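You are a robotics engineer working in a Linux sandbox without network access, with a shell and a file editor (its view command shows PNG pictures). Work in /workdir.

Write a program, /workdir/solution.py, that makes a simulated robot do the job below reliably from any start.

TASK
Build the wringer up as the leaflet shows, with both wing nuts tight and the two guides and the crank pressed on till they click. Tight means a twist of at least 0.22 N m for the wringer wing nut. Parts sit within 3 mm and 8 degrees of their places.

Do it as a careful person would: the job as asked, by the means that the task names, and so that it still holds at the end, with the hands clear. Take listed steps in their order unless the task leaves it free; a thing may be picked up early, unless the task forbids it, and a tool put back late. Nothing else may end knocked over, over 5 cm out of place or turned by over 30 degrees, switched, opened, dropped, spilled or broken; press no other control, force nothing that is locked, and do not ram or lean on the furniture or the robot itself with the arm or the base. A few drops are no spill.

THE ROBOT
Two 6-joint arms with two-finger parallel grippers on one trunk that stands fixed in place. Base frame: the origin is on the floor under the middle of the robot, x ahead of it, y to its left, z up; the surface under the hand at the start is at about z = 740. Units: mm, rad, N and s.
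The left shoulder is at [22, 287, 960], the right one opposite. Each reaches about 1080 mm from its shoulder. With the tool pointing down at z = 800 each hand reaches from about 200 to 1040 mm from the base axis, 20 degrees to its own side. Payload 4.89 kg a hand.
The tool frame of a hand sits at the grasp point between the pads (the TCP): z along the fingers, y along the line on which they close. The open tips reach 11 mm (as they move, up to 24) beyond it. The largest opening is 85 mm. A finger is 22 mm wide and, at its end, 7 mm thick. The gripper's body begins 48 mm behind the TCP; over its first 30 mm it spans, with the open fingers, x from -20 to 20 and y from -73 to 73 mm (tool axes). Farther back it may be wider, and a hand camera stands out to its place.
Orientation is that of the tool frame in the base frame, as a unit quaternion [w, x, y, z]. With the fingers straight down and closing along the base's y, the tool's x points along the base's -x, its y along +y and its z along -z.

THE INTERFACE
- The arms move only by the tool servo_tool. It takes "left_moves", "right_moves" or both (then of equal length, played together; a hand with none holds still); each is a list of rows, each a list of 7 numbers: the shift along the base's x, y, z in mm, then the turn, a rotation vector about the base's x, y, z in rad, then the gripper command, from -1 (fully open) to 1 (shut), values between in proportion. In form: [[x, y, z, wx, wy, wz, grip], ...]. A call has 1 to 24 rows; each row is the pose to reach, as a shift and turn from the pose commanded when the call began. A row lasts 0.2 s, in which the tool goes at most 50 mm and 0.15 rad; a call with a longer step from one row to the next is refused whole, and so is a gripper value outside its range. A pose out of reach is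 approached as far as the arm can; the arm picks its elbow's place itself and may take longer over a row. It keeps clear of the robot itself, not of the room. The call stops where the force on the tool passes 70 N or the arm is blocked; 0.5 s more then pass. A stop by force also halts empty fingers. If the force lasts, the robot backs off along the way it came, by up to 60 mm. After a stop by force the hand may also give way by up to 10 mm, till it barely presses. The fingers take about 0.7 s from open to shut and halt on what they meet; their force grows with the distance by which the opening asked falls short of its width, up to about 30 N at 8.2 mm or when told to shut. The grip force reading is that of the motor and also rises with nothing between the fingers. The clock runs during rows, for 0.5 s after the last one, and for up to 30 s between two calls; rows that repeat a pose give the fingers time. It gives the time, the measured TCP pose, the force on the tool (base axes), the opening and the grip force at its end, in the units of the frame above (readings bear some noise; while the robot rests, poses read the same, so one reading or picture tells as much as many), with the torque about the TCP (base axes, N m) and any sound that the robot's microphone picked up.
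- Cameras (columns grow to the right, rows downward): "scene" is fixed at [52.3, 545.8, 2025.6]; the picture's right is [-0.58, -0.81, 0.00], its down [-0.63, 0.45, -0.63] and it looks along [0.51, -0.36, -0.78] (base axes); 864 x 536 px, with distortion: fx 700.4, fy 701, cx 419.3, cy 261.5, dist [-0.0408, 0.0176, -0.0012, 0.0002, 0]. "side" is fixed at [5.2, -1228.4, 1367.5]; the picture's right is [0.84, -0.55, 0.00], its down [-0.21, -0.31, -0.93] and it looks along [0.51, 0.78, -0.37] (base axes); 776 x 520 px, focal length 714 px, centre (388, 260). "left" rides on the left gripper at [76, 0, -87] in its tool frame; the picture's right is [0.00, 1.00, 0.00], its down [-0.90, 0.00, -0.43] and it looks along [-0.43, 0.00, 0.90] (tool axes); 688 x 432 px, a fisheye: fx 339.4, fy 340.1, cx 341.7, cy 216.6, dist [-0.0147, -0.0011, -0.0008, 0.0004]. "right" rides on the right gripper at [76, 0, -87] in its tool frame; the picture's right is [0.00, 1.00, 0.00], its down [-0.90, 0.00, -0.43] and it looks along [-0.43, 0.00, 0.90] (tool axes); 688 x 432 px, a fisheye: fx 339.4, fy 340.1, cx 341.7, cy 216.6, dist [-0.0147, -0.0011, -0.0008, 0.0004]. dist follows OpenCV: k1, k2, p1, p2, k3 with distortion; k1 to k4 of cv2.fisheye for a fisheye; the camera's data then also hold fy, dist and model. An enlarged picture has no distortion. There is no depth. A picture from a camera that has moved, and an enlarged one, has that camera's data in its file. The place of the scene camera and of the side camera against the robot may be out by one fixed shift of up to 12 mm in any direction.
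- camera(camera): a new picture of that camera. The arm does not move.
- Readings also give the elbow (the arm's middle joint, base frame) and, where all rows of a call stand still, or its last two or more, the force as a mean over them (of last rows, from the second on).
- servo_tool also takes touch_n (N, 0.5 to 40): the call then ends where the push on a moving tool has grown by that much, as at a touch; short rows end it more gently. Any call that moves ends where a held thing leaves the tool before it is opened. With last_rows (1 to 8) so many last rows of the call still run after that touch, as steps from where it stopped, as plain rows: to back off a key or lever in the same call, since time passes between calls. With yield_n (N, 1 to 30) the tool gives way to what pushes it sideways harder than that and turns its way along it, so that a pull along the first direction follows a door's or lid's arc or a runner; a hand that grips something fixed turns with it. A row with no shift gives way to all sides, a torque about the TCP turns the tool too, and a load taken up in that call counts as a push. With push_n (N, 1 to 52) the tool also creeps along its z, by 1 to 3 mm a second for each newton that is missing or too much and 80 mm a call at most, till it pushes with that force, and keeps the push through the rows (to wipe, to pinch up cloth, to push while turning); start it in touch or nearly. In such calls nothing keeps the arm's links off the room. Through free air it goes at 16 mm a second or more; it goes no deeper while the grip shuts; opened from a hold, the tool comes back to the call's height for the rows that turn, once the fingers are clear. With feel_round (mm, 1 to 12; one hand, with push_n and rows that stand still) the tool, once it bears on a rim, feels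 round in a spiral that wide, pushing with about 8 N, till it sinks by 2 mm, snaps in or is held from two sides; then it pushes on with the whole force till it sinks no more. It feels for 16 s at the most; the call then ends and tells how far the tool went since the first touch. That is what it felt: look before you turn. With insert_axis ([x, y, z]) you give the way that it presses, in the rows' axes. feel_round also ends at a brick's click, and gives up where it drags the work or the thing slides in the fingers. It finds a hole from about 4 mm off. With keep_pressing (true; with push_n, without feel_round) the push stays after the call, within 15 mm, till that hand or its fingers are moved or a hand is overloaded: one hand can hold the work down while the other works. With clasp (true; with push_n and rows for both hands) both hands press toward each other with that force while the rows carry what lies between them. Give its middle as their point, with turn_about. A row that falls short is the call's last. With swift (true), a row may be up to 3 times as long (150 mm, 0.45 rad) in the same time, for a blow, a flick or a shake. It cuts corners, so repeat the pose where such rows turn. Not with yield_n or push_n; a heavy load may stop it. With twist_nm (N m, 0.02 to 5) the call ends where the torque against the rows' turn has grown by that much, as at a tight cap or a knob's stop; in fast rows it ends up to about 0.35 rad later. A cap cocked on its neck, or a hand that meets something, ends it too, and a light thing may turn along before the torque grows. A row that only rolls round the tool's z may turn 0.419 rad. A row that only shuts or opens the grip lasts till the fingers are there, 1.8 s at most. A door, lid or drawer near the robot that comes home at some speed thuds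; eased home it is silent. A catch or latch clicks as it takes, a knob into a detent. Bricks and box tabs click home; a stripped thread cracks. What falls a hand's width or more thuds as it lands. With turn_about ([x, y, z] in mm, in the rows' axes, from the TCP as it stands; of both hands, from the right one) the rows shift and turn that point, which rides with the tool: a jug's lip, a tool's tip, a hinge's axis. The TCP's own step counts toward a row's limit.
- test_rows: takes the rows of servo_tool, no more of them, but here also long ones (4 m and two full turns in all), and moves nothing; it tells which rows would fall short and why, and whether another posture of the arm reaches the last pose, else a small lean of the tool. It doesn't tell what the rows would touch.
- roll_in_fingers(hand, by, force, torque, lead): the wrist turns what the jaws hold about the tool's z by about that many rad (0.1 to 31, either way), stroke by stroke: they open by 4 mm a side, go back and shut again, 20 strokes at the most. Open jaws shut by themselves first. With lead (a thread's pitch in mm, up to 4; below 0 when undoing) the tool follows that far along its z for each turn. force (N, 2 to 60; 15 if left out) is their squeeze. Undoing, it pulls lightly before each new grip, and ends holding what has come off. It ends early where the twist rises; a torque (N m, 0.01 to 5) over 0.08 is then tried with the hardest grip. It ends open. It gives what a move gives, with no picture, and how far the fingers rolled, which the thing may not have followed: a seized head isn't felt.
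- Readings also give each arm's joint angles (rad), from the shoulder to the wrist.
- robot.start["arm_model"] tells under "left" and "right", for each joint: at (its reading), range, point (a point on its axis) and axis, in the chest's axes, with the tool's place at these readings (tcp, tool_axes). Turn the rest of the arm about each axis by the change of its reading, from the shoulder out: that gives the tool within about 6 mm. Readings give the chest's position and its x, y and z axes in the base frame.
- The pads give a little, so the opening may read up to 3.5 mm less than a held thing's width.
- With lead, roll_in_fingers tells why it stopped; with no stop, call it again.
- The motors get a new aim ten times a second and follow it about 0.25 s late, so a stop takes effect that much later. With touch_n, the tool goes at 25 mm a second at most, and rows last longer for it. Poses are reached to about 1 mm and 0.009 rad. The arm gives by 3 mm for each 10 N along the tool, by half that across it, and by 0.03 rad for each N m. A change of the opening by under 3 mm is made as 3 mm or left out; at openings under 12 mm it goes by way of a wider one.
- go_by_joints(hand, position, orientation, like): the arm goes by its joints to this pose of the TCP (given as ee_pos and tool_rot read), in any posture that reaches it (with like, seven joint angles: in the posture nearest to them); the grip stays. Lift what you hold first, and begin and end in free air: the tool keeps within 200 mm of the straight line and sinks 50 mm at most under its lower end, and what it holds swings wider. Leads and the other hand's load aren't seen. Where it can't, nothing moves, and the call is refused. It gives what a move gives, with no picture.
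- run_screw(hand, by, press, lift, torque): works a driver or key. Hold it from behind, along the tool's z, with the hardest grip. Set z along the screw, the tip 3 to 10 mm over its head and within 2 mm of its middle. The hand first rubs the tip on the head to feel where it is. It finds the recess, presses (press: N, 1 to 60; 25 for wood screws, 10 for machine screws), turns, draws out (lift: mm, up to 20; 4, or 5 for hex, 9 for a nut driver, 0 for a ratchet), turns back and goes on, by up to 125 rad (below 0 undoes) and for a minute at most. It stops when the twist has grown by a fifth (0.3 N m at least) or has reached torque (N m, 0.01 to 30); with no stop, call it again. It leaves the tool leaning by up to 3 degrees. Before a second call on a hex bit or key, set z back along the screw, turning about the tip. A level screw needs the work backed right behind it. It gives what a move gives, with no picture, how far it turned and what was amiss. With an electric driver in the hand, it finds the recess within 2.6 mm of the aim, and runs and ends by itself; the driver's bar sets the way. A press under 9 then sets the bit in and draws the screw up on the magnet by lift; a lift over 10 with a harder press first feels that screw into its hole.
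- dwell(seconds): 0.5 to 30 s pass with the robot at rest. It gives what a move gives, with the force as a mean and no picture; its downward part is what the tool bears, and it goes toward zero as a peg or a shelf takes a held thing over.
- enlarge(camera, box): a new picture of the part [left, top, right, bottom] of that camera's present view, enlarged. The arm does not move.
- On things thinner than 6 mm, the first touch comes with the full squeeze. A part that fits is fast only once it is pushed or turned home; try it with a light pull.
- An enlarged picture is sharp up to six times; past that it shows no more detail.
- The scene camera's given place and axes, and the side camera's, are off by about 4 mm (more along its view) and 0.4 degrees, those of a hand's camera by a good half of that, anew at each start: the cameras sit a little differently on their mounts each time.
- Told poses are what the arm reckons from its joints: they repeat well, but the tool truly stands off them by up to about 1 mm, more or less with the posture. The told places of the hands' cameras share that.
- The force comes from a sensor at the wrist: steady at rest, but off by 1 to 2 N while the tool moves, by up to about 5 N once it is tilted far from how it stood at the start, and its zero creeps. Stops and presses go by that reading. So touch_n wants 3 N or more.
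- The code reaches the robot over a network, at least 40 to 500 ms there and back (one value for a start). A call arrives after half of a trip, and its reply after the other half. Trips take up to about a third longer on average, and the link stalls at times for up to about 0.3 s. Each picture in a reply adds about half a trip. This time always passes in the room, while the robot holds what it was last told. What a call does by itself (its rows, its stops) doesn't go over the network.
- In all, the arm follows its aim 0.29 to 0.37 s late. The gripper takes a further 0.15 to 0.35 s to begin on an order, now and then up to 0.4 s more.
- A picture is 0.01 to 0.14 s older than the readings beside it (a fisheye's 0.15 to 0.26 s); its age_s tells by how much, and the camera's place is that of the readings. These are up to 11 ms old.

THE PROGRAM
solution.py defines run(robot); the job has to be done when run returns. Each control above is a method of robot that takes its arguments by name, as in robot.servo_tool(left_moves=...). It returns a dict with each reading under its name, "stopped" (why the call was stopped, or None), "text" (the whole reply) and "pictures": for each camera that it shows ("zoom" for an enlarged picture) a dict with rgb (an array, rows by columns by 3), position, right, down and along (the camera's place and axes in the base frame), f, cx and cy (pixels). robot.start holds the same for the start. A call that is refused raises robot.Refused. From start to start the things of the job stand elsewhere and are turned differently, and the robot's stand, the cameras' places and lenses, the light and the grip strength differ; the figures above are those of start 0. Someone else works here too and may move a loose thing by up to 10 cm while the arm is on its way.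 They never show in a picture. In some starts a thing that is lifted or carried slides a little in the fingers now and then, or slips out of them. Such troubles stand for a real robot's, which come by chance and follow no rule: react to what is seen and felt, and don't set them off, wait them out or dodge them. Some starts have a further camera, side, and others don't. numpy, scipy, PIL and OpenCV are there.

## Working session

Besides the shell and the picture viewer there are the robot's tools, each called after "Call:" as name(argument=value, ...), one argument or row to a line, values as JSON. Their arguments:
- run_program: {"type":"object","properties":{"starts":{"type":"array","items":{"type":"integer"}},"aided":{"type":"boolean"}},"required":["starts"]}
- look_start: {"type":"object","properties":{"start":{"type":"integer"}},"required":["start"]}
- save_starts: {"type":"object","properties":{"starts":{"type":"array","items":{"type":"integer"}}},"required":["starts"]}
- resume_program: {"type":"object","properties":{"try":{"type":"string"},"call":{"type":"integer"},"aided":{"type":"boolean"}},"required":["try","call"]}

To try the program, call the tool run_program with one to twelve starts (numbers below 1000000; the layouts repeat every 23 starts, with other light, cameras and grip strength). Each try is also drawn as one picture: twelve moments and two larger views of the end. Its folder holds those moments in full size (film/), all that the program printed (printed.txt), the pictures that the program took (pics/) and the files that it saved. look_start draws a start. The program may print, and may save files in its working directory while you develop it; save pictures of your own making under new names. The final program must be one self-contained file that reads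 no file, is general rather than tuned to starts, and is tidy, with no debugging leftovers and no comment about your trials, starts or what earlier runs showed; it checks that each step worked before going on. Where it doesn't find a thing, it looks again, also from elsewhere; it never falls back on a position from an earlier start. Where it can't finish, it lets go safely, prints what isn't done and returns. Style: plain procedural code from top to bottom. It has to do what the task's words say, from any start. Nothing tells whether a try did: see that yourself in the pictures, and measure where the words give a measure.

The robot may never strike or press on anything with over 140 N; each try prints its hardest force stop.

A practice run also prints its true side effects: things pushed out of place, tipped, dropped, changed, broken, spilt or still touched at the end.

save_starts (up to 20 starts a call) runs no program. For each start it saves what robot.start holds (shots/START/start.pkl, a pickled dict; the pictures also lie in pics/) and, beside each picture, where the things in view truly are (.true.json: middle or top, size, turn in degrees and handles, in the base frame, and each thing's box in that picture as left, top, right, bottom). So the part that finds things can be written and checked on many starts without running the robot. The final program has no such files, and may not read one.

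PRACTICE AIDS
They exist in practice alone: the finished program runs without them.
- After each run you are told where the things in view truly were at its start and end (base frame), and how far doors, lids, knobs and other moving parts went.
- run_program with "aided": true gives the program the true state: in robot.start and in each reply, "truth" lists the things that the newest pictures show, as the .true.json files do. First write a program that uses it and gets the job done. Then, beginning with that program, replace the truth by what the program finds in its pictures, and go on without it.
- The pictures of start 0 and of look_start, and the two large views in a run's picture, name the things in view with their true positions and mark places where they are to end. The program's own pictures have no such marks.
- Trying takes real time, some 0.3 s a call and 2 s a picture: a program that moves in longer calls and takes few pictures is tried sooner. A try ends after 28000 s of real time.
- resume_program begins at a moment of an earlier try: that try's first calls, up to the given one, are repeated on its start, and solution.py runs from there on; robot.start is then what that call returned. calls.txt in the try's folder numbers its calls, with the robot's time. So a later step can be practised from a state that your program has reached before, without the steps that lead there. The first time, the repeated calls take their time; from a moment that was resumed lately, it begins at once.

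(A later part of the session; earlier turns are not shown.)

```bash
cd /workdir/dev/src; cat 04_vision.py 06_survey.py
```

```text
# ---------------------------------------------------------------- pictures

def camera_pose(shot):
    u, _, vt = np.linalg.svd(np.c_[shot["right"], shot["down"], shot["along"]])
    return pose(u @ vt, shot["position"])


def picture(arm, shot):
    """An enlarged picture with its pose, and its colours told against those of the table."""
    told = pose(camera_pose(shot)[:3, :3], arm.tool[:3, 3]) @ shift(*-inv(arm.mount)[:3, 3])
    rgb = cv2.GaussianBlur(shot["rgb"][..., :3].astype(np.float32), (0, 0), 1.0)
    r, g, b = np.moveaxis(np.log(rgb + 12), 2, 0)
    tint = np.dstack([(r + g + b) / 3, r - g - 0.45 * (g - b), g - b])
    some = tint[::4, ::4][rgb[::4, ::4].max(2) < 250]
    if arm.table_tint is None:
        yellowish = some[(some[:, 0] > 4.3) & (abs(some[:, 1]) < 0.1) & (some[:, 2] > 0.08)]
        table = np.median(yellowish if len(yellowish) else some, axis=0)
        if len(yellowish) > 0.15 * len(some):
            arm.table_tint = table
    else:
        table = arm.table_tint
    for _ in range(2):
        alike = some[(abs(some - table) < (0.6, 0.045, 0.06)).all(1)]
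        if len(alike) > 0.1 * len(some):
            table = np.median(alike, axis=0)
    return Record(told=told, eye=told @ arm.camera_error, f=shot["f"],
                  centre=np.array([shot["cx"], shot["cy"]]) - 0.4, size=np.array(rgb.shape[1::-1]),
                  tint=tint - table, lab=cv2.cvtColor(rgb / 255, cv2.COLOR_RGB2Lab),
                  tool=arm.tool, opening=arm.opening)


def likeness(tint, colour):
    """How well each pixel fits the colour, from 0 to 1."""
    def over(value, limit, width):
        return np.clip((value - limit) / width + 0.5, 0, 1)

    light, red, yellow = np.moveaxis(tint, -1, 0)
    if colour == GREEN:
        return over(-red, 0.17, 0.2) * over(-yellow, -0.3, 0.1)
    if colour == WOOD:
        return over(yellow + 0.7 * red, 0.09, 0.07) * over(-yellow, -0.38, 0.1) * over(-abs(red - 0.05), -0.09, 0.05)
    if colour == BROWN:
        return over(red - 0.2 * yellow, 0.105, 0.07) * over(-red, -0.45, 0.1) * over(-light, 0.2, 0.2)
    if colour == SHINY:
        return np.full_like(light, 0.7)
    if colour == BRASS:
        return over(yellow + 0.2 * np.maximum(light, 0), 0.28, 0.2)
    if colour == RED:
        return over(red, 0.4, 0.25)
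    plain = over(-abs(red), -0.095, 0.06)
    if colour == BLACK:
        grey = over(-yellow, 0.06, 0.06) * over(-light, 0.25, 0.25)
        return plain * np.maximum(grey, over(-light, 1.0, 0.3) * over(-yellow, -0.08, 0.06))
    if colour == STEEL:
        return plain * over(-yellow, 0.08, 0.08) * over(light, -1.1, 0.3)
    if colour == CREAM:
        pale = plain * over(-yellow, -0.08, 0.06) * over(light, -1.1, 0.3)
        return pale * (0.45 + 0.55 * over(0.25 * light - yellow, 0.07, 0.06))
    return plain * over(-abs(yellow), -0.09, 0.04) * over(light, -0.9, 0.2)


def project(pic, points):
    """Pixels of points that are given in the camera's axes."""
    return points[..., :2] / np.maximum(points[..., 2:], 5) * pic.f + pic.centre


def pixels(pic, points):
    return project(pic, apply(inv(pic.eye), points))


def on_level(pic, uv, z):
    """Where the rays of these pixels meet the level z."""
    uv = np.atleast_2d(uv)
    rays = np.c_[(uv - pic.centre) / pic.f, np.ones(len(uv))] @ pic.eye[:3, :3].T
    return pic.eye[:3, 3] + rays * (z - pic.eye[2, 3]) / np.minimum(rays[:, 2:], -1e-3)


def hand_things(tool, opening):
    return [thing("palm", tool)] + [thing(kind, tool @ T) for T in finger_poses(opening) for kind in ("pad", "finger")]


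def polygons(pic, item):
    """The bodies of a thing as the picture shows them: (colour, polygon), the farthest first."""
    form, T = SHAPES[item.kind], inv(pic.eye) @ item.pose
    bodies = sorted(zip(form.colours, (apply(T, hull) for hull in form.hulls)), key=lambda b: -norm(b[1].mean(0)))
    return [(colour, cv2.convexHull(project(pic, points).astype(np.float32))[:, 0])
            for colour, points in bodies if points[:, 2].max() > 5]


def fill(image, polygon, value):
    cv2.fillConvexPoly(image, np.round(polygon * 16).astype(np.int32), int(value), cv2.LINE_8, 4)


def covered(pic, items, grow=0):
    """The mask of the pixels that these things cover."""
    mask = np.zeros(pic.size[::-1], np.uint8)
    for item in items:
        for _, polygon in polygons(pic, item):
            fill(mask, polygon, 1)
    return cv2.dilate(mask, np.ones((2 * grow + 1,) * 2)) > 0


def hidden(points, eye, form):
    """Which of the points the shape hides from the eye, all in the shape's axes."""
    rays = unit(eye - points)
    out = np.zeros(len(points), bool)
    near = np.flatnonzero(norm(np.cross(form.middle - points, rays), axis=1) < form.radius)
    for planes in form.planes if len(near) else ():
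        slope = rays[near] @ planes[:, :3].T + 1e-9
        t = -(points[near] @ planes[:, :3].T + planes[:, 3] + 0.05) / slope
        leave = np.minimum(np.where(slope > 0, t, 1e9).min(1), norm(eye - points[near], axis=1))
        out[near] |= leave > np.where(slope < 0, t, 0).max(1).clip(0)
    return out


def in_view(pic, points, things):
    """Which of the points lie in the picture with none of the things before them."""
    seen = apply(inv(pic.eye), points)
    uv = project(pic, seen)
    free = (uv > 4).all(1) & (uv < pic.size - 5).all(1) & (seen[:, 2] > 20)
    for item in things:
        M = inv(item.pose)
        free[free] = ~hidden(apply(M, points[free]), apply(M, pic.eye[:3, 3]), SHAPES[item.kind])
    return free


def outline(pic, kind, T, others):
    """The visible outline of a shape at T in the camera's axes: points, pixels, outward normals, colours."""
    form = SHAPES[kind]
    sight = inv(T)[:3, 3] - form.points
    i = np.flatnonzero((sight * form.face1).sum(1) * (sight * form.face2).sum(1) < 0)
    i = i[in_view(pic, apply(pic.eye @ T, form.points[i]), [thing(kind, pic.eye @ T)] + others)]
    points = form.points[i]
    uv = project(pic, apply(T, points))
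    normal = unit(project(pic, apply(T, points + 0.1 * form.along[i])) - uv)[:, ::-1] * (1, -1)
    outward = project(pic, apply(T, points + 0.1 * (form.face1[i] + form.face2[i]))) - uv
    return points, uv, normal * np.sign((normal * outward).sum(1))[:, None], form.colour[i]


def find_edges(pic, uv, normal, colours, reach):
    """How far along each normal the body's colour ends, and how clear that edge is."""
    gap = int(np.clip(reach.mean(), 5, 8))
    steps = np.arange(-np.ceil(reach.max()) - gap / 2, np.ceil(reach.max()) + gap / 2 + 0.1, 0.5)
    tint = lab = 0
    for aside in (-1.5, 0, 1.5):
        at = (uv + aside * normal[:, ::-1] * (1, -1))[:, None] + steps[:, None] * normal[:, None]
        at = at.astype(np.float32)
        tint = tint + cv2.remap(pic.tint, at, None, cv2.INTER_LINEAR, borderMode=cv2.BORDER_REPLICATE) / 3
        lab = lab + cv2.remap(pic.lab, at, None, cv2.INTER_LINEAR, borderMode=cv2.BORDER_REPLICATE) / 3
    like = np.zeros(tint.shape[:2])
    for colour in set(colours):
        like[colours == colour] = likeness(tint[colours == colour], colour)
    slope = norm((lab[:, gap + 2:2 - gap] - lab[:, gap - 2:-gap - 2]) * (0.5, 1, 1), axis=2)
    inner, outer = like[:, :-2 * gap], like[:, 2 * gap:]
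    merit = np.sqrt(slope) * np.maximum(inner - outer, 0.5 * np.minimum(inner, 0.5) * (colours == CREAM)[:, None])
    steps = steps[gap:-gap]
    peak = (slope >= np.roll(slope, 1, 1)) & (slope > np.roll(slope, -1, 1))
    peak[:, [0, -1]] = False
    best = (merit * peak * np.exp(-(steps / reach[:, None]) ** 2)).argmax(1).clip(1, len(steps) - 2)
    row = np.arange(len(uv))
    a, b, c = (slope[row, best + k] for k in (-1, 0, 1))
    offset = steps[best] + 0.25 * ((a - c) / (a + c - 2 * b - 1e-6)).clip(-1, 1)
    return offset, ((merit * peak)[row, best] / 0.7 - 0.2).clip(0, 1)


def adjust(sightings, spread, reaches, start=None):
    """Fits unknowns of the given spread so that outlines fall on the pictures' edges.

    A sighting is (picture, kind, function from the unknowns to the pose in the camera's axes,
    things that may hide it). Gives the unknowns and the share of the outlines that agrees.
    """
    spread = np.array(spread, float)
    x = np.zeros(len(spread)) if start is None else start.copy()
    agree = [0]
    for reach in reaches:
        normal_matrix, pull, agree = np.eye(len(x)), -x / spread, []
        for pic, kind, placed, others in sightings:
            T = placed(x)
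            points, uv, normal, colours = outline(pic, kind, T, others)
            if len(points) < 5:
                continue
            scale = pic.f / apply(T, points)[:, 2]
            span = np.minimum(reach * scale + 2, 60)
            offset, weight = find_edges(pic, uv, normal, colours, span)
            agree += list((weight > 0.2) & (abs(offset) < 1 + 0.5 * scale))
            weight = weight / (1 + (offset / (0.5 * span)) ** 2) / (1.5 + 0.3 * scale)
            J = np.array([((project(pic, apply(placed(x + 1e-3 * step), points)) - uv) * normal).sum(1) * 1e3
                          for step in np.diag(spread)]) * weight
            normal_matrix += J @ J.T
            pull = pull + J @ (offset * weight)
        x += spread * np.linalg.solve(normal_matrix, pull)
    return x, sum(agree) / max(len(agree), 20)


def refine(pics, item, others, spread, reaches=(4, 3, 2, 1.2, 0.7, 0.5), axes=np.eye(4)):
    """The pose near the thing's that fits the pictures best. The spread is along the given axes."""
    about = pose(axes[:3, :3], middle(item))
    rest = inv(about) @ item.pose
    sightings = [(pic, item.kind, lambda x, M=inv(pic.eye) @ about: M @ motion(x) @ rest,
                  others + hand_things(pic.tool, pic.opening)) for pic in pics]
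    x, agree = adjust(sightings, spread, reaches)
    return about @ motion(x) @ rest, agree


def blind_mask(pic, others):
    return covered(pic, others + hand_things(pic.tool, pic.opening), 2)


def colour_match(pic, item, others):
    """The share of the thing that is in plain view, and the share of that which has its colours."""
    form, likes = SHAPES[item.kind], []
    for colour, points in zip(form.colours, form.inner):
        points = apply(item.pose, points)
        u, v = pixels(pic, points[in_view(pic, points, others + hand_things(pic.tool, pic.opening))]).astype(int).T
        likes += list(likeness(pic.tint[v, u], colour))
    return len(likes) / sum(map(len, form.inner)), sum(likes) / max(len(likes), 1)


def match_poses(pic, kind, guesses, reach, blind):
    """Slides each guess over the picture by up to reach mm. Gives (score, pose), the best first."""
    form = SHAPES[kind]
    centre = apply(guesses[0], form.middle)
    cell = np.clip(form.radius / 24, 1, max(2.5, form.radius / 60))
    zoom = min(1, apply(inv(pic.eye), centre)[2] / pic.f / cell)
    slack = int(reach / cell) + 2
    drawn = [[(c, (p + 0.5) * zoom - 0.5) for c, p in polygons(pic, thing(kind, T))] for T in guesses]
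    every = np.vstack([p for bodies in drawn for _, p in bodies]).clip(-pic.size * zoom, 2 * pic.size * zoom)
    low = np.floor(every.min(0)) - 5
    size = (every.max(0) + 6 - low).astype(int)
    crop = np.c_[np.eye(2), slack - low]

    def shrunk(image):
        small = cv2.resize(image.astype(np.float32), None, fx=zoom, fy=zoom, interpolation=cv2.INTER_AREA)
        return cv2.warpAffine(small, crop, tuple(size + 2 * slack), flags=cv2.INTER_NEAREST)

    free = shrunk(~blind)
    like = {colour: shrunk(likeness(pic.tint, colour) * ~blind) for colour in set(form.colours)}
    found = []
    for T, bodies in zip(guesses, drawn):
        labels = np.zeros(size[::-1], np.uint8)
        for colour, polygon in bodies:
            fill(labels, polygon - low, colour)
        inside = (labels > 0).astype(np.float32)
        score = -0.7 * cv2.matchTemplate(free, inside, cv2.TM_CCORR)
        for colour in like:
            body = (labels == colour).astype(np.float32)
            rim = cv2.dilate(body, np.ones((7, 7))) * (1 - inside)
            score += cv2.matchTemplate(like[colour], 1.7 * body - 0.7 * rim, cv2.TM_CCORR)
        _, top, _, at = cv2.minMaxLoc(score)
        old = apply(T, form.middle)
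        new = on_level(pic, pixels(pic, old) + (np.array(at) - slack) / zoom, old[2])[0]
        found.append((top / max(inside.sum(), 1), shift(*(new - old)) @ T))
    return sorted(found, key=lambda entry: -entry[0])


def propped(pic, item, others):
    """The thing's pose, moved along the line of sight till it just bears on the table or on other things."""
    back = unit(pic.eye[:3, 3] - middle(item))
    for distance in range(-12, 60):
        T = shift(*back * distance) @ item.pose
        balls = placed_balls(T, SHAPES[item.kind].balls)
        if balls[:, 2].min() > world.table_z - 0.5 and gaps(balls, others, 1).min() > -1.5:
            return T
    return item.pose


def rated(pic, kind, T, others, leaning=False):
    """Fits a guess to the picture. Gives a score from 0 to 1, and the thing."""
    form = SHAPES[kind]
    wide = max(3, form.radius / 12)
    reaches = (wide, wide, wide / 2, 1.5, 1, 0.6)
    for _ in range(2 if leaning else 0):
        T, _ = refine([pic], thing(kind, propped(pic, thing(kind, T), others)), others, LEANING, reaches)
        T = propped(pic, thing(kind, T), others)
    T, agree = refine([pic], thing(kind, T), others, ON_TABLE, reaches)
    share, match = colour_match(pic, thing(kind, T), others)
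    overlap = np.mean(gaps(placed_balls(T, form.balls), others, 1) < -1)
    return (agree + match) / 2 * min(1, share / 0.7) - min(0.25, 2 * overlap), thing(kind, T, [pic] * leaning)


def best_of(*entries):
    return max(entries, key=lambda entry: entry[0], default=(0, None))


def recognise(pic, kinds, uv, reach, others):
    """The thing of one of these kinds that lies near the pixel, with its score."""
    blind = blind_mask(pic, [other for other in others if other.kind not in ("rack", "frame")])
    results = []
    for kind in kinds:
        form, found = SHAPES[kind], []
        for rest, yaws, doubt in RESTS[kind]:
            height = world.table_z + apply(rest, form.middle)[2]
            x, y, _ = on_level(pic, uv, height)[0]
            guesses = [shift(x, y, world.table_z) @ turn("z", yaw) @ rest for yaw in yaws]
            found += [(score - doubt, doubt, T) for score, T in match_poses(pic, kind, guesses, reach, blind)[:3]]
        found.sort(key=lambda entry: -entry[0])
        for score, doubt, T in found[:8]:
            if score > max(0.15, found[0][0] - 0.2):
                T = match_poses(pic, kind, [T], reach / 2, blind)[0][1]
                score, item = rated(pic, kind, T, others)
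                results.append((score - doubt, item))
    results.sort(key=lambda entry: -entry[0])
    if world.surveyed and best_of(*results)[0] < 0.75:
        for _, item in results[:5]:
            score, item = rated(pic, item.kind, item.pose, others, True)
            results.append((score - 0.15, item))
    return best_of(*results)


def long_end_right(pic, roller):
    """Whether the picture shows the cream roller's long axle at the end where its pose has it."""
    votes = 0
    for side in SIDES:
        line = apply(roller.pose, [(0, 0, side * z) for z in range(AXLE_END - 21, AXLE_END - 4)])
        aside = unit(np.cross(roller.pose[:3, 2], line[0] - pic.eye[:3, 3]))
        strip = line[:, None] + np.linspace(-8, 8, 17)[:, None] * aside
        if in_view(pic, strip.reshape(-1, 3), hand_things(pic.tool, pic.opening) + [world.frame]).all():
            bands = np.median(cv2.remap(pic.tint, pixels(pic, strip).astype(np.float32), None, cv2.INTER_LINEAR), axis=0)
            votes += side * (norm(np.diff(bands, axis=0), axis=1).sum() - 0.8)
    return votes >= 0


def over_table(points):
    return ((points[..., :2] > world.table[0] + 6) & (points[..., :2] < world.table[1] - 6)).all(-1)


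def patches(pic, colour, known, least):
    """Areas and middle pixels of the patches of a colour on the table that no known thing explains."""
    rows, columns = np.indices(known[::4, ::4].shape) * 4
    inside = over_table(on_level(pic, np.c_[columns.ravel(), rows.ravel()], world.table_z)).reshape(rows.shape)
    table = cv2.resize(inside.astype(np.uint8), tuple(pic.size), interpolation=cv2.INTER_NEAREST)
    mask = table & (likeness(pic.tint, colour) > 0.5) & ~known
    mask = cv2.morphologyEx(cv2.morphologyEx(mask, cv2.MORPH_OPEN, np.ones((3, 3))), cv2.MORPH_CLOSE, np.ones((5, 5)))
    found = []
    for left, top, width, height, area in cv2.connectedComponentsWithStats(mask)[2][1:]:
        uv = np.array([left + width / 2, top + height / 2])
        scale = pic.f / apply(inv(pic.eye), on_level(pic, uv, world.table_z))[0, 2]
        if area / scale ** 2 > least:
            found.append((area / scale ** 2, uv))
    return sorted(found, key=lambda entry: -entry[0])




# ---------------------------------------------------------------- finding things

COUNTS = {"trough": 1, "axle block": 2, "cream roller": 1, "red roller": 1, "pressure block": 2, "spring": 2,
          "yoke": 1, "wing nut": 2, "feed board": 1, "guide": 2, "crank": 1}

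LOOK_ALIKE = ["spring", "guide"]

# A colour, what a patch of it may be, and the least and the largest area of such a patch.
CLUES = [(RED, ["red roller"], 1500, 2e4), (CREAM, ["cream roller", "trough"], 1500, 3e4),
         (GREEN, ["yoke"], 1500, 2e4), (GREEN, ["crank"], 300, 4000),
         (WOOD, ["feed board"], 1500, 2e4), (WOOD, ["pressure block"], 300, 5000), (BROWN, ["axle block"], 400, 7000),
         (BRASS, ["wing nut"], 60, 1200), (BLACK, LOOK_ALIKE, 120, 2000), (STEEL, ["trough"], 1500, 3e4)]


def snap(arm, item=None, margin=12):
    """A picture from the hand's camera: a wide one, or one enlarged round a thing."""
    centre, half = np.array([arm.lens.size[0] / 2, 0]), 0.45 * arm.lens.size[1]
    if item:
        points = apply(item.pose, SHAPES[item.kind].corners)[:, None] + margin * np.vstack([np.eye(3), -np.eye(3)])
        seen = apply(inv(arm.tool @ arm.mount), points.reshape(-1, 3))
        angle = np.arctan2(norm(seen[:, :2], axis=1), seen[:, 2])
        uv = (arm.lens.centre + arm.lens.f * angle[:, None] * unit(seen[:, :2])).clip(0, arm.lens.size)
        centre, half = (uv.min(0) + uv.max(0)) / 2, np.clip(np.ptp(uv, axis=0).max() / 2, 50, arm.lens.size[1] / 2)
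    centre = centre.clip(half, arm.lens.size - half)
    reply = note(world.robot.enlarge(camera=arm.name, box=[int(v) for v in (*(centre - half), *(centre + half))]))
    return picture(arm, reply["pictures"]["zoom"])


def carried(arm):
    return thing(arm.load.kind, arm.tool @ arm.load.grip)


def besides(item=None):
    """All things but this one, with what the hands carry."""
    return [other for other in world.things if other is not item] + [carried(arm) for arm in world.arms if arm.load]


def forget(item):
    world.things = [other for other in world.things if other is not item]
    world.last_seen = middle(item)


def loose(kind=None):
    return [item for item in world.things if item.kind in HOLDS and not item.fitted and kind in (None, item.kind)]


def lacks(kind):
    return sum(item.kind == kind for item in besides()) < COUNTS[kind]


def missing():
    return [kind for kind in HOLDS if lacks(kind)]


def lookouts(height=560):
    """Arms with poses from which their cameras see the whole depth of the table."""
    return [(arm, raised(arm, shift(635, arm.side * y, world.table_z + height) @ turn("y", -12) @ DOWN, 0))
            for arm in world.arms for y in (140, 480, 820)]


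def frame_views(arm):
    """Poses from which the hand's camera sees the frame from different sides."""
    aim = apply(world.frame.pose, (0, 0, 90))
    heading = np.degrees(np.arctan2(*(aim - arm.base)[1::-1]))
    return [raised(arm, shift(*aim) @ turn("z", heading) @ turn("y", -pitch) @ turn("x", sway) @ turn("z", roll)
                   @ DOWN @ shift(25, 0, -285), OVER_ALL)
            for pitch, sway, roll in ((50, 0, -135), (15, -25, -80), (0, 0, 0), (15, 25, 80), (50, 0, 135))]


def find_table(views):
    """The corners of the table top."""
    grid = np.dstack([*np.mgrid[300:1500:5, -1400:1400:5], np.full((240, 560), world.table_z)])
    plain = np.zeros(grid.shape[:2], np.uint8)
    for pic in views:
        like = likeness(pic.tint, TABLE).astype(np.float32) * ~blind_mask(pic, [])
        plain |= cv2.remap(like, pixels(pic, grid).astype(np.float32), None, cv2.INTER_LINEAR) > 0.5
    _, labels, stats, _ = cv2.connectedComponentsWithStats(cv2.morphologyEx(plain, cv2.MORPH_OPEN, np.ones((7, 7))))
    top = grid[(labels > 0) & (stats[labels, cv2.CC_STAT_AREA] > 1000)][:, :2]
    return np.percentile(top, (0.2, 99.8), axis=0)


def find_large(kind, colour, views):
    """The best match for a large thing in the wide views."""
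    found = [recognise(pic, [kind], uv, SHAPES[kind].radius, world.things)
             for pic in views for _, uv in patches(pic, colour, blind_mask(pic, world.things), 12000)[:2]]
    score, item = best_of(*found)
    return item if score > 0.4 else None


def calibrate(frame, views):
    """How a hand camera truly sits, and the frame's pose, from views of the frame."""
    sightings = [(pic, "frame", lambda x, pic=pic, k=12 + 6 * k:
                  inv(pic.told @ motion(x[:6] + x[k:k + 6])) @ frame.pose @ motion(x[6:12]),
                  hand_things(pic.tool, pic.opening)) for k, pic in enumerate(views)]
    spread = [3] * 3 + [0.004] * 3 + [10, 10, 0.1, 0.0005, 0.0005, 0.05] + ([0.3] * 3 + [0.0005] * 3) * len(views)
    x, agree = adjust(sightings, spread, (8, 5, 4, 3, 2, 1, 0.6, 0.4))
    return motion(x[:6]), frame.pose @ motion(x[6:12]), agree


def measure(arm, item, least_score=0.48):
    """Measures a loose thing anew, and forgets it if it is no longer there or turns out to be another."""
    kind, pic, others = item.kind, snap(arm, item, 20), besides(item)
    if colour_match(pic, item, others)[0] < 0.25:
        return
    views = item.views[-2:] + [pic]
    T, agree = refine(views, item, others, LEANING if item.views else ON_TABLE, (6, 4, 3, 2, 1.2, 0.7, 0.5))
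    found = thing(kind, T, views if item.views else ())
    trust = 0.08 * (apart(kind, T, item.pose) < 3) if item.sure and kind != "wing nut" else -0.15
    score = (agree + colour_match(pic, found, others)[1]) / 2 + trust
    if score < 0.8:
        kinds = LOOK_ALIKE if kind in LOOK_ALIKE else [kind]
        score, found = best_of((score, found), recognise(pic, kinds, pixels(pic, middle(item)), 25, others))
    if score < least_score or found.kind != kind:
        forget(item)
        if score > 0.75 and lacks(found.kind):
            world.things.append(found)
        raise Setback(f"the {kind} is not where it was")
    T = found.pose if kind != "cream roller" or long_end_right(pic, found) else found.pose @ DOWN
    T = min(T @ SYMMETRIES[kind], key=lambda S: apart(kind, S, item.pose))
    if len(SYMMETRIES[kind]) > 2:
        T = T @ turn("z", np.degrees(between(UPRIGHT, inv(T) @ item.pose)[5]))
    item.pose, item.views = T, found.views


def explained(pic, colour):
    """The mask of the pixels where known things may show this colour. Parts may lie on the frame's base."""
    known = [item for item in besides() if item is not world.frame or colour in (GREEN, BLACK, STEEL, CREAM)]
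    return blind_mask(pic, [item for item in known if item.kind != "rack" or colour in (WOOD, BROWN, BRASS)])


def add_rack():
    """Notes the rack, which stands under the two rollers."""
    rollers = loose("red roller") + loose("cream roller")
    if len(rollers) == 2 and not any(item.kind == "rack" for item in world.things):
        (x0, y0), (x1, y1) = (roller.pose[:2, 3] for roller in rollers)
        yaw = np.degrees(np.arctan2(y1 - y0, x1 - x0))
        world.things.append(thing("rack", shift((x0 + x1) / 2, (y0 + y1) / 2, world.table_z) @ turn("z", yaw)))


def look_around(arm, least_score=0.66):
    """Forgets loose things that are gone from the camera's view, and adds missing ones that are in it."""
    pic = snap(arm)
    for item in loose():
        share, match = colour_match(pic, item, besides(item))
        if share > 0.6 and match < 0.35:
            forget(item)
    for colour, kinds, least, most in CLUES:
        for area, uv in patches(pic, colour, explained(pic, colour), least)[:8] if any(map(lacks, kinds)) else ():
            if area > most or not any(map(lacks, kinds)) or covered(pic, loose())[int(uv[1]), int(uv[0])]:
                continue
            spot, radius = on_level(pic, uv, world.table_z + 12)[0], SHAPES[kinds[0]].radius
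            close = snap(arm, thing("wing nut", shift(*spot)), 1.4 * radius)
            score, item = recognise(close, kinds, pixels(close, spot), max(15, 0.7 * radius), besides())
            if score > least_score and lacks(item.kind) and over_table(middle(item)):
                item.sure = score > 0.87
                world.things.append(item)
                add_rack()
                if item.kind == "cream roller" and not long_end_right(snap(arm, item, 35), item):
                    item.pose = item.pose @ DOWN


def make_sure(item, least_score):
    """Takes a closer look at a thing that was not clearly seen."""
    arm = min(world.arms, key=lambda arm: norm(middle(item) - arm.base))
    heading = np.degrees(np.arctan2(*(middle(item) - arm.base)[1::-1]))
    view = shift(*middle(item)) @ turn("z", heading) @ turn("y", -22) @ DOWN @ shift(z=-170)
    low = raised(arm, view, 150)
    travel(arm, low if room_along(arm, way_up(arm, low, OVER_ALL), 85, world.things) > 25 else raised(arm, view, OVER_ALL), 85)
    try:
        measure(arm, item, least_score)
        item.sure = True
    except Setback as setback:
        print(setback)


def search(least_score=0.66):
    """Looks for what is missing, first where a thing was last seen and then from elsewhere."""
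    views = [(arm, T) for arm, T in lookouts() if world.table[0, 1] - 100 < T[1, 3] < world.table[1, 1] + 100]
    views.sort(key=lambda view: abs(view[1][1, 3] - world.last_seen[1]))
    for arm, T in views + [(arm, T) for arm in world.arms for T in frame_views(arm)]:
        travel(arm, T, 85)
        look_around(arm, least_score)
        for item in loose():
            if not item.sure:
                make_sure(item, least_score)
        if not missing():
            break
    world.unfound = missing()


def find_frame(height):
    """Finds the table, the frame and the leaflet from that height, and how the hand cameras truly sit."""
    world.things, views = [], []
    for arm, T in lookouts(height):
        travel(arm, T)
        views.append(snap(arm))
    world.table = find_table(views)
    world.frame = find_large("frame", GREEN, views)
    if not world.frame:
        raise Setback("the frame is not in sight")
    world.things.append(world.frame)
    world.things += filter(None, [find_large("leaflet", STEEL, views)])
    for arm in world.arms[::-1]:
        views = []
        for T in frame_views(arm):
            travel(arm, T)
            views.append(snap(arm, world.frame))
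        arm.camera_error, arm.frame, agree = calibrate(world.frame, views)
        if agree < 0.4:
            raise Setback("the frame is not clearly seen")
        world.frame.pose = arm.frame
    world.frame.pose = nudged(world.arms[0].frame, between(world.arms[0].frame, world.arms[1].frame) / 2)


def survey():
    """Finds the frame and the parts. Tells whether the work can begin."""
    for height in (560, 490, 620):
        try:
            find_frame(height)
            world.last_seen = apply(world.frame.pose, (0, 400, 0))
            search()
            world.surveyed = True
            break
        except Setback as setback:
            print(setback)
    return world.surveyed
```

```bash
cd /workdir/dev/src; cat 07_plan.py
```

```text
# ---------------------------------------------------------------- holds, and the way to a good one

def holds(rest, yaw, width, points, depth, tilts, fits=False, cost=0.0, skew=32):
    """Holds on a part that lies as in rest.

    The jaws close along y turned by yaw; the fingers lean by each tilt and reach that deep below
    each point. With fits, the part can be fitted from these holds. Shutting jaws turn a part
    straight that lies askew by up to skew degrees.
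    """
    found = []
    for point, tilt, flip in product(points, {s * t for t in tilts for s in SIDES}, (0, 180)):
        lean = np.sin(np.radians(tilt))
        tool = (shift(*point) @ inv(rest) @ turn("z", yaw) @ shift(8.8 * lean, 0, 11 * abs(lean) - depth)
                @ turn("y", -tilt) @ turn("z", flip) @ DOWN @ shift(z=-tip(width)))
        found.append(Record(tool=tool, standing=tool, width=width, fits=fits, skew=skew,
                            cost=cost + norm(np.subtract(point, points[0])) / 50 + (tilt / 60) ** 2))
    return found


LEANS = (0, 7, 15, 22, 30, 38, 45, 53)
WING_SPAN, HUB_HEIGHT, HUB_RADIUS = 33.6, 9.5, 7.8


def block_holds(top, depth, peg=0):
    return (holds(UPRIGHT, 90, 31.4, [(0, y, top) for y in (0, -11, 11)], depth, (0, 5, 10, 15, 20), True)
            + holds(UPRIGHT, 90, 31.4, [(0, y, top) for y in (0, -11, 11)], 24, LEANS, cost=0.2)
            + holds(UPRIGHT, 0, 42.7, [(x, 0, top) for x in (-10, 10)], 26, LEANS, cost=0.5, skew=0)
            + holds(ON_SIDE, 90, 31.4, [(0, 21.3, top - 12)], 24, LEANS[::2], cost=0.5)
            + holds(turn("y", 90), 0, 42.7, [(-15.7, 0, top - 14)], 22, LEANS[::2], cost=0.7, skew=8)
            + holds(turn("y", 90), 90, top + peg, [(-15.7, 0, (top + peg) / 2)], 26, LEANS[::2], cost=1, skew=0))


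def bar_holds(width):
    return (holds(UPRIGHT, 0, width, [(x, 0, 12) for x in (0, -20, 20)], 10.5, LEANS, True)
            + holds(UPRIGHT, 0, width, [(x, 0, 12) for x in (-40, 40)], 10.5, LEANS, True, cost=3))


def hub_holds():
    """Holds on the edge of a lying nut's hub, clear of its wings.

    To stand the nut up, the hand tips it till its foot touches the table beside the lower finger.
    """
    found = []
    for tilt, flip in product([0] + [s * t for t in LEANS[2:] for s in SIDES], (0, 180)):
        tool = (shift(7 * np.sign(tilt), 2.9, HUB_HEIGHT / 2) @ inv(ON_SIDE) @ turn("z", flip) @ DOWN
                @ shift(z=-tip(HUB_HEIGHT)))
        tipped = shift(0, -HUB_RADIUS, 4) @ turn("x", 35) @ shift(y=HUB_RADIUS)
        found.append(Record(tool=turn("z", tilt) @ tool, standing=turn("z", tilt) @ tipped @ tool,
                            width=HUB_HEIGHT, fits=False, skew=16, cost=bool(tilt) + (tilt / 90) ** 2))
    return found


ROLLER_HOLDS = holds(ON_SIDE, 90, 40, [(0, 0, z) for z in (0, -15, 15)], 11, (0, 10, 20, 30, 40), True, skew=0)
HOLDS = {
    "trough": holds(UPRIGHT, 0, 55, [(x, 0, 24) for x in (0, -18, 18)], 19, (0, 7, 14, 21, 30, 45), True),
    "axle block": block_holds(57, 12),
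    "cream roller": ROLLER_HOLDS,
    "red roller": ROLLER_HOLDS,
    "pressure block": block_holds(29.4, 11, 11.7),
    "spring": (holds(UPRIGHT, 0, 19, [(0, 0, 31)], 13, (0, 7, 14, 21), True)
               + holds(UPRIGHT, 0, 19, [(0, 0, 31), (0, 0, 36)], 21, LEANS, cost=0.2)
               + holds(ON_SIDE, 90, 19, [(0, 0, 16)], 8, LEANS, cost=0.5)),
    "yoke": bar_holds(30),
    "wing nut": (holds(UPRIGHT, 90, WING_SPAN, [(0, 0, 13)], 9, (0,), True, skew=0)
                 + holds(ON_SIDE, 90, WING_SPAN, [(0, 0, 13)], 6.5, LEANS[3:], skew=0)
                 + holds(ON_SIDE, 90, WING_SPAN, [(0, 0, 13)], 6.5, LEANS[:3], cost=1.5, skew=0)
                 + holds(turn("x", 121), 90, WING_SPAN, [(0, 0, 12)], 4, LEANS, cost=1, skew=0)
                 + hub_holds()),
    "feed board": bar_holds(42),
    "guide": (holds(UPRIGHT, 0, 21.8, [(0, 0, 33)], 27, (20, 27, 34), True)
              + holds(turn("x", 93.5), 90, 21.8, [(0, 0, 13.5)], 8.7, LEANS)
              + holds(turn("x", 93.5), 0, 33, [(0, 0, 16.4)], 8.3, LEANS, cost=0.6, skew=8)),
    "crank": (holds(HANDLE_UP, 0, 23.8, [(0, 0, 15)], 11, (20, 27, 34, 41), True)
              + holds(ON_SIDE, 0, 7.4, [(36, 0, 21.1)], 9, LEANS, cost=0.3)
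              + holds(inv(ON_SIDE), 0, 7.4, [(36, 0, 21.1)], 9, LEANS, cost=0.3)
              + holds(ON_SIDE, 90, 24, [(65, 0, 62)], 9, LEANS, cost=1)
              + holds(inv(ON_SIDE), 90, 24, [(65, 0, 62)], 9, LEANS, cost=1)),
}
HOLDS = {kind: [hold for hold in options
                if gaps(placed_balls(hold.tool, hand_balls(round(hold.width) + 4)), [thing(kind, UPRIGHT)]).min() > 0.7]
         for kind, options in HOLDS.items()}

ROUND = [turn("z", a) for a in range(0, 360, 15)]
SYMMETRIES = {kind: [UPRIGHT, turn("z", 180)] for kind in HOLDS} | {
    "cream roller": ROUND, "red roller": ROUND + [T @ DOWN for T in ROUND], "guide": ROUND,
    "spring": ROUND + [T @ shift(z=31.5) @ DOWN for T in ROUND], "crank": [UPRIGHT]}
JAW_PLAY = 10

# Ways to come at a part: how far askew, how much wider than the hold the jaws open, and the cost.
APPROACHES = [(0, JAW_PLAY, 0), (0, 5.5, 3)] + [(s * a, 6 + 0.7 * a, 2.5 + a / 8) for a in (8, 16, 24, 32) for s in SIDES]


def tightness(room, least):
    return np.inf if room < least else 2 * max(0, 1 - (room - least) / 10) ** 2 + 6 * max(0, 1 - (room - least) / 3) ** 2


def tool_poses(kind, T, putting=False):
    """The tool's poses that take a part at T, or put it there, by symmetry and hold."""
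    return (T @ SYMMETRIES[kind])[:, None] @ [hold.standing if putting and T[2, 2] > 0.99 else hold.tool for hold in HOLDS[kind]]


def reach_costs(kind, tools):
    """How awkward such poses are, by arm, symmetry and hold."""
    widths, costs = np.array([(hold.width, hold.cost) for hold in HOLDS[kind]]).T
    rise = tools[..., 2, :]
    lowest = rise[..., 3] + tip(widths) * rise[..., 2] - 11 * abs(rise[..., 0]) - (widths / 2 + 12) * abs(rise[..., 1])
    costs = np.where(lowest > world.table_z, costs + 4 * rise[..., 1] ** 2, np.inf)
    return costs + [strain(arm, tools.reshape(-1, 4, 4)).reshape(costs.shape) for arm in world.arms]


def table_cost(arm, tool, opening, things, load=None):
    """How tight it is for the hand to come down to the table in this pose, and to rise with the load."""
    balls = arm_balls(arm, tool, opening)
    if (balls[:, 2] - 1.15 * balls[:, 3]).min() < world.table_z or gaps(balls, things, 2).min() < 1.5:
        return np.inf
    way = way_up(arm, tool, OVER_ALL, load)
    return tightness(min(room_along(arm, way[:2], opening, things), room_along(arm, way[2:], opening, things, load)), 1.5)


def grasps(item):
    """The tool's poses on a part as it lies, for each approach in turn, and their reach costs."""
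    square, tools, costs = tool_poses(item.kind, item.pose), [], []
    pivots = square[..., :3, 3] + 17 * square[..., :3, 2]
    for skew, _, cost in APPROACHES:
        tools.append(turn("z", skew) @ square)
        tools[-1][..., :3, 3] += pivots - apply(turn("z", skew), pivots)
        costs.append(reach_costs(item.kind, tools[-1]) + [cost if abs(skew) <= hold.skew else np.inf for hold in HOLDS[item.kind]])
    return np.concatenate(tools), np.concatenate(costs, axis=1)


def approach(item, index):
    return APPROACHES[index // len(SYMMETRIES[item.kind])]


def mistrust(tool):
    """A cost for a tool pose that has been tried more than once for the present job."""
    return 4 * max(0, sum(norm((tool - T) * (100, 100, 100, 1)) < 30 for T in world.tried) - 1)


def grasp_cost(arm, item, tool, hold, index, things):
    """How tight it is to take the part with one of its grasps."""
    skew, play, _ = approach(item, index)
    load = Record(kind=item.kind, grip=inv(hold.tool))
    cost = table_cost(arm, tool, hold.width + play, things, load) + mistrust(tool)
    if skew and cost < np.inf:
        turned = placed_balls(tool @ load.grip, SHAPES[item.kind].balls)
        if hold.width + play > 85 or room_along(arm, [tool], hold.width + play, [item]) < 1.5 or gaps(turned, things).min() < 0:
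            return np.inf
    return cost


def access(item, things):
    """The cost of the easiest grasp on a part."""
    tools, costs = grasps(item)
    best = np.inf
    for a, s, h in zip(*np.unravel_index(costs.argsort(axis=None), costs.shape)):
        if costs[a, s, h] >= best - 0.5:
            break
        best = min(best, costs[a, s, h] + grasp_cost(world.arms[a], item, tools[s, h], HOLDS[item.kind][h], s, things))
    return best


def standoff(job, T):
    """How far a part at T is out of its seat."""
    return (T[:3, 3] - job.seat[:3, 3]) @ job.out


def clear_of(job):
    """How far out of its seat a part is free of the frame."""
    return job.entry + (35 if job.kind == "spring" else 10)


def seat_cost(arm, job, tool, hold, things):
    """How tight it is to bring a part with this hold to where it is let go."""
    load = Record(kind=job.kind, grip=inv(hold.tool))
    length = clear_of(job) - standoff(job, tool @ load.grip)
    way = [shift(*job.out * d) @ tool for d in np.linspace(0, length, int(length / 15) + 2)]
    cost = strain(arm, way[-1]) + tightness(room_along(arm, way, hold.width + 6, things), 0.5)
    if cost < np.inf:
        cost += tightness(room_along(arm, way_up(arm, way[-1], OVER_ALL, load), hold.width, things, load), 3)
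    return cost


def stages(item, things):
    """Poses on free spots of the table where a part may be put down, and how cramped they are."""
    (x0, y0), (x1, y1) = world.table
    grid = np.array([(x, y, world.table_z + 5, 0) for x in np.arange(x0 + 70, (x0 + x1) / 2 + 40, 20)
                     for y in np.arange(y0 + 90, y1 - 90, 20)])
    merit = gaps(grid, things, 110) - 0.1 * abs(grid[:, 0] - x0 - 140) - 0.04 * abs(grid[:, 1] - world.frame.pose[1, 3])
    form, found = SHAPES[item.kind], []
    for _ in range(12):
        spot = grid[merit.argmax()]
        merit[norm(grid - spot, axis=1) < 110] = -np.inf
        detour = norm(spot[:2] - middle(item)[:2]) + abs(spot[1] - world.frame.pose[1, 3])
        for rest, yaws, doubt in RESTS[item.kind][:1 if "roller" in item.kind else None]:
            for yaw in yaws[::4 if form.radius > 80 else 2] if doubt < 0.06 else ():
                T = shift(*spot[:2], world.table_z + 2.5) @ turn("z", yaw) @ rest
                balls = placed_balls(T, form.balls)
                if balls[:, 0].min() > x0 + 15 and (room := gaps(balls, things, 50).min()) > 10:
                    found.append((T, 3 - room / 50 + 100 * doubt + detour / 400))
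    return found


def cheapest_chain(links, tolls, seated, early):
    """The cheapest way from place 0 to a seated one, as (arm, place, hold) for each taking and letting go.

    links holds the costs by arm, place and hold. With early, the first leg may not end at the seat.
    """
    onward = np.where(seated, tolls, np.inf)
    for _ in range(4):
        held = (links + onward[:, None]).min(1, keepdims=True)
        onward = np.where(seated, tolls, tolls + (links + held).min((0, 2)))
    chain, place, totals = [], 0, []
    while not seated[place]:
        sums = links[:, place, None] + links + np.where(seated & (early and not chain), np.inf, onward)[:, None]
        if sums.min() == np.inf:
            return [], np.inf
        a, goal, h = np.unravel_index(sums.argmin(), sums.shape)
        chain, place, totals = chain + [(a, place, h), (a, goal, h)], goal, totals + [sums.min()]
    return chain, totals[0]


def plan(item, job, early=False):
    """The first of the easiest series of picks that gets the part to its seat, or None.

    Gives the arm, the hold, the tool's pose on the part and the jaws' opening, the pose to bring
    the part to, whether that is at the seat, and the cost of the whole series.
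    """
    things, options = besides(item), HOLDS[item.kind]
    places = job.releases + stages(item, things)
    tools, costs = ([entry] for entry in grasps(item))
    tools += [tool_poses(item.kind, T, True) for T, _ in places]
    costs += [reach_costs(item.kind, poses) for poses in tools[1:]]
    seated = np.array([0 < n <= len(job.releases) for n in range(len(tools))])
    tolls = np.array([np.inf] + [toll for _, toll in places])
    links, checked = np.stack([cost.min(1) for cost in costs], axis=1), set()
    links[:, seated[:, None] & [not hold.fits for hold in options]] = np.inf
    while True:
        chain, total = cheapest_chain(links, tolls, seated, early)
        chain = [(a, n, costs[n][a, :, h].argmin(), h) for a, n, h in chain]
        if checked >= set(chain):
            break
        for a, n, s, h in sorted(set(chain) - checked, key=lambda link: link[1]):
            arm, tool, hold = world.arms[a], tools[n][s, h], options[h]
            if n == 0:
                extra = grasp_cost(arm, item, tool, hold, s, things)
            elif seated[n]:
                extra = seat_cost(arm, job, tool, hold, built_before(job) if early else things)
            else:
                extra = table_cost(arm, tool, hold.width + JAW_PLAY, things, Record(kind=item.kind, grip=inv(hold.tool)))
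            checked.add((a, n, s, h))
            costs[n][a, s, h] += extra
            links[a, n, h] = costs[n][a, :, h].min()
            if extra > 0:
                break
    if not chain:
        return None
    (a, _, s, h), (_, n, t, _) = chain[:2]
    skew, play, _ = approach(item, s)
    if (skew or item.views) and seated[n] and "roller" not in item.kind:
        return plan(item, job, True)
    return Record(arm=world.arms[a], hold=options[h], grasp=inv(item.pose) @ tools[0][s, h],
                  opening=options[h].width + play, goal=tools[n][t, h] @ inv(options[h].tool),
                  last=seated[n], cost=total, chain=chain, tools=[tools[n][s, h] for _, n, s, h in chain])


def built_before(job):
    """The fixed things, and the parts that are in their seats when this job's turn comes."""
    earlier = world.jobs[:[other is job for other in world.jobs].index(True)]
    return [item for item in world.things if item.kind not in HOLDS] + [thing(other.kind, other.seat) for other in earlier]


def shoved(item, point, stroke):
    """The poses that a part passes when a point of it is pushed over the table."""
    form, poses = SHAPES[item.kind], [item.pose]
    point, step = apply(inv(item.pose), point), stroke / 6
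    for _ in range(6):
        centre = apply(poses[-1], form.middle)
        lever = (apply(poses[-1], point) - centre) * (1, 1, 0)
        spin = np.cross(lever, step) / (form.radius ** 2 / 3 + lever @ lever)
        poses.append(shift(*centre + step - np.cross(spin, lever)) @ motion([0, 0, 0, *spin]) @ shift(*-centre) @ poses[-1])
    return poses


@lru_cache(maxsize=None)
def pushers(opening):
    """Tool poses with a finger's tip closely over the origin, and the whole hand over its level."""
    found = []
    for heading, tilt, roll in product(range(0, 360, 20), (3, 6, 9, 13, 18, 25, 35, 45, 55), range(0, 360, 30)):
        T = turn("z", heading) @ turn("y", tilt) @ turn("z", roll) @ DOWN @ shift(0, opening / 2, -tip(opening))
        balls = placed_balls(T, hand_balls(opening))
        height = 2 - (balls[:, 2] - balls[:, 3]).min()
        if height - 9 * abs(T[2, 0]) < 9:
            found.append(shift(z=height) @ T)
    return np.array(found)


def shoving_pose(item, point, stroke, things, limit):
    """How a finger best pushes a point of the part by the stroke: cost, arm, opening and first pose."""
    options, floor = [], max(world.table_z, apply(item.pose, SHAPES[item.kind].corners)[:, 2].min())
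    for arm, opening in product(world.arms, (0, 85)):
        poses = shift(*point[:2], floor) @ pushers(opening)
        costs = np.maximum(strain(arm, poses), strain(arm, shift(*stroke) @ poses)) + 4 + 4 * poses[:, 2, 2] + opening / 85
        options += [(cost, arm, opening, T) for cost, T in zip(costs, poses)]
    best = (limit, None, None, None)
    for cost, arm, opening, T in sorted(options, key=lambda option: option[0]):
        if cost >= best[0] - 0.5:
            break
        if gaps(arm_balls(arm, T, opening), things, 1).min() > 0:
            while (gap := gaps(placed_balls(T, hand_balls(opening)), [item]).min()) < 3:
                T, cost = shift(*unit(stroke) * (gap - 4)) @ T, cost + (4 - gap) / 8
            cost += mistrust(T)
            for tool in (shift(*stroke * share) @ T for share in (0, 1, 0.5)):
                cost += table_cost(arm, tool, opening, things) / 2 if max(cost, strain(arm, tool)) < best[0] else np.inf
            best = min(best, (cost, arm, opening, T), key=lambda option: option[0])
    return best


def strokes(item, lengths):
    """Pushes after which the part can be taken, the best first: cost, point, stroke."""
    things, form, options = besides(item), SHAPES[item.kind], []
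    rim = apply(item.pose, form.points) - middle(item)
    room = min(2, gaps(placed_balls(item.pose, form.balls), things).min() - 1)
    for angle, share, length in product(range(0, 360, 30), (0, -0.7, 0.7) if form.radius > 50 else (0,), lengths):
        ahead, aside = turn("z", angle)[:3, :2].T
        line = np.interp(share, (-1, 1), ((rim @ aside).min(), (rim @ aside).max()))
        point = middle(item) + (rim[abs(rim @ aside - line) < 5] @ ahead).min() * ahead + line * aside
        poses = shoved(item, point, length * ahead)
        swept = np.vstack([placed_balls(T, form.balls) for T in poses])
        if over_table(swept).all() and gaps(swept, things).min() > room:
            options.append((access(thing(item.kind, poses[-1]), things) + length / 80, point, (length + 4) * ahead))
    return sorted((option for option in options if option[0] < np.inf), key=lambda option: option[0])


def plan_shove(item):
    """The push with a finger after which the part is easiest to take, or None."""
    best = Record(cost=np.inf)
    for cost, point, stroke in strokes(item, (25, 50, 80)):
        if cost < best.cost:
            extra, arm, opening, start = shoving_pose(item, point, stroke, besides(item), best.cost - cost)
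            if arm:
                best = Record(cost=cost + extra, arm=arm, opening=opening, grasp=inv(item.pose) @ start, stroke=stroke)
    return best if best.cost < np.inf else None


# Poses in which the feed board pushes along x at the origin: with its side, or with its lowered end.
BLADES = ([shift(-21, s * 80) @ turn("z", 90) for s in SIDES]
          + [turn("y", -slope) @ shift(103, 0, 6) @ turn("x", flip) @ shift(z=-6) for slope in (60, 75, 90) for flip in (0, 180)])


def plan_rake(item, board):
    """How the board pushes a part that no finger gets at: the first step with the board, and the stroke."""
    others = [other for other in besides(item) if other is not board]
    for (_, point, stroke), blade in product(strokes(item, (60, 120, 180, 260)), BLADES):
        start = shift(*point[:2], world.table_z + 3) @ turn("z", np.degrees(np.arctan2(stroke[1], stroke[0]))) @ blade
        while gaps(placed_balls(item.pose, SHAPES[item.kind].balls), [thing(board.kind, start)]).min() < 6:
            start = shift(*-unit(stroke)) @ start
        poses = [shift(*stroke * share) @ start for share in np.linspace(0, 1, 13)]
        if (sum(reach_costs(board.kind, tool_poses(board.kind, T)) for T in poses[::6]).min() < np.inf
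                and gaps(np.vstack([placed_balls(T, SHAPES[board.kind].balls) for T in poses]), others).min() > 4):
            job = Record(kind=board.kind, seat=poses[-1], out=-unit(stroke), entry=norm(stroke) - 10, releases=[(poses[-1], 0)])
            if step := plan(board, job):
                return step, stroke
    return None, None


def list_jobs():
    """The leaflet's steps: each part's seat, the way out of it, how far out it begins to engage,
    and the poses in which the hand may let go of it."""
    def job(kind, seat, entry, releases=((UPRIGHT, 0),), out=(0, 0, 1)):
        seat = world.frame.pose @ seat
        return Record(kind=kind, seat=seat, entry=entry, part=None, arm=None, done=False,
                      out=world.frame.pose[:3, :3] @ out,
                      releases=[(seat @ T, cost) for T, cost in releases])

    along = turn("z", 90)
    fork_top, red_z, yoke_top = SLOT_FLOOR + 57, AXLE_Z + 40, POST_TOP + 12
    return [
        job("trough", shift(z=BASE_TOP) @ along, 6),
        *[job("axle block", shift(0, s * UPRIGHT_Y, SLOT_FLOOR) @ along, POST_TOP - SLOT_FLOOR,
              [(shift(z=z), z / 12) for z in (0, 6, 12, 20, 30)]) for s in SIDES],
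        job("cream roller", shift(z=AXLE_Z) @ ON_SIDE, fork_top + 20 - AXLE_Z),
        job("red roller", shift(z=red_z) @ ON_SIDE, fork_top + 20 - red_z),
        *[job("pressure block", shift(0, s * UPRIGHT_Y, red_z + 6) @ along, POST_TOP - red_z - 6) for s in SIDES],
        *[job("spring", shift(0, s * UPRIGHT_Y, red_z + 35.4), 11.7, [(shift(z=z), z / 12) for z in (0, 4)])
          for s in SIDES],
        job("yoke", shift(z=POST_TOP) @ along, STUD_TOP - POST_TOP),
        *[job("wing nut", shift(-s * STUD_X, s * UPRIGHT_Y, yoke_top), STUD_TOP - yoke_top,
              [(shift(z=8) @ turn("y", -lean) @ turn("z", a), lean / 3) for a in range(0, 180, 30) for lean in (0, 1.5, 3, 4.5)])
          for s in SIDES],
        job("feed board", shift(PIN_X, 0, PIN_FOOT) @ along, PIN_TOP - PIN_FOOT,
            [(shift(z=21) @ turn("x", -a), a / 5) for a in (12, 14, 16, 18)]),
        *[job("guide", shift(PIN_X, s * PIN_Y, PIN_FOOT + 12), PIN_TOP - PIN_FOOT - 12, [(shift(z=1), 0)])
          for s in SIDES],
        job("crank", shift(0, 14 - AXLE_END, AXLE_Z) @ ON_SIDE @ turn("z", -90), 14, out=(0, -1, 0))]
```

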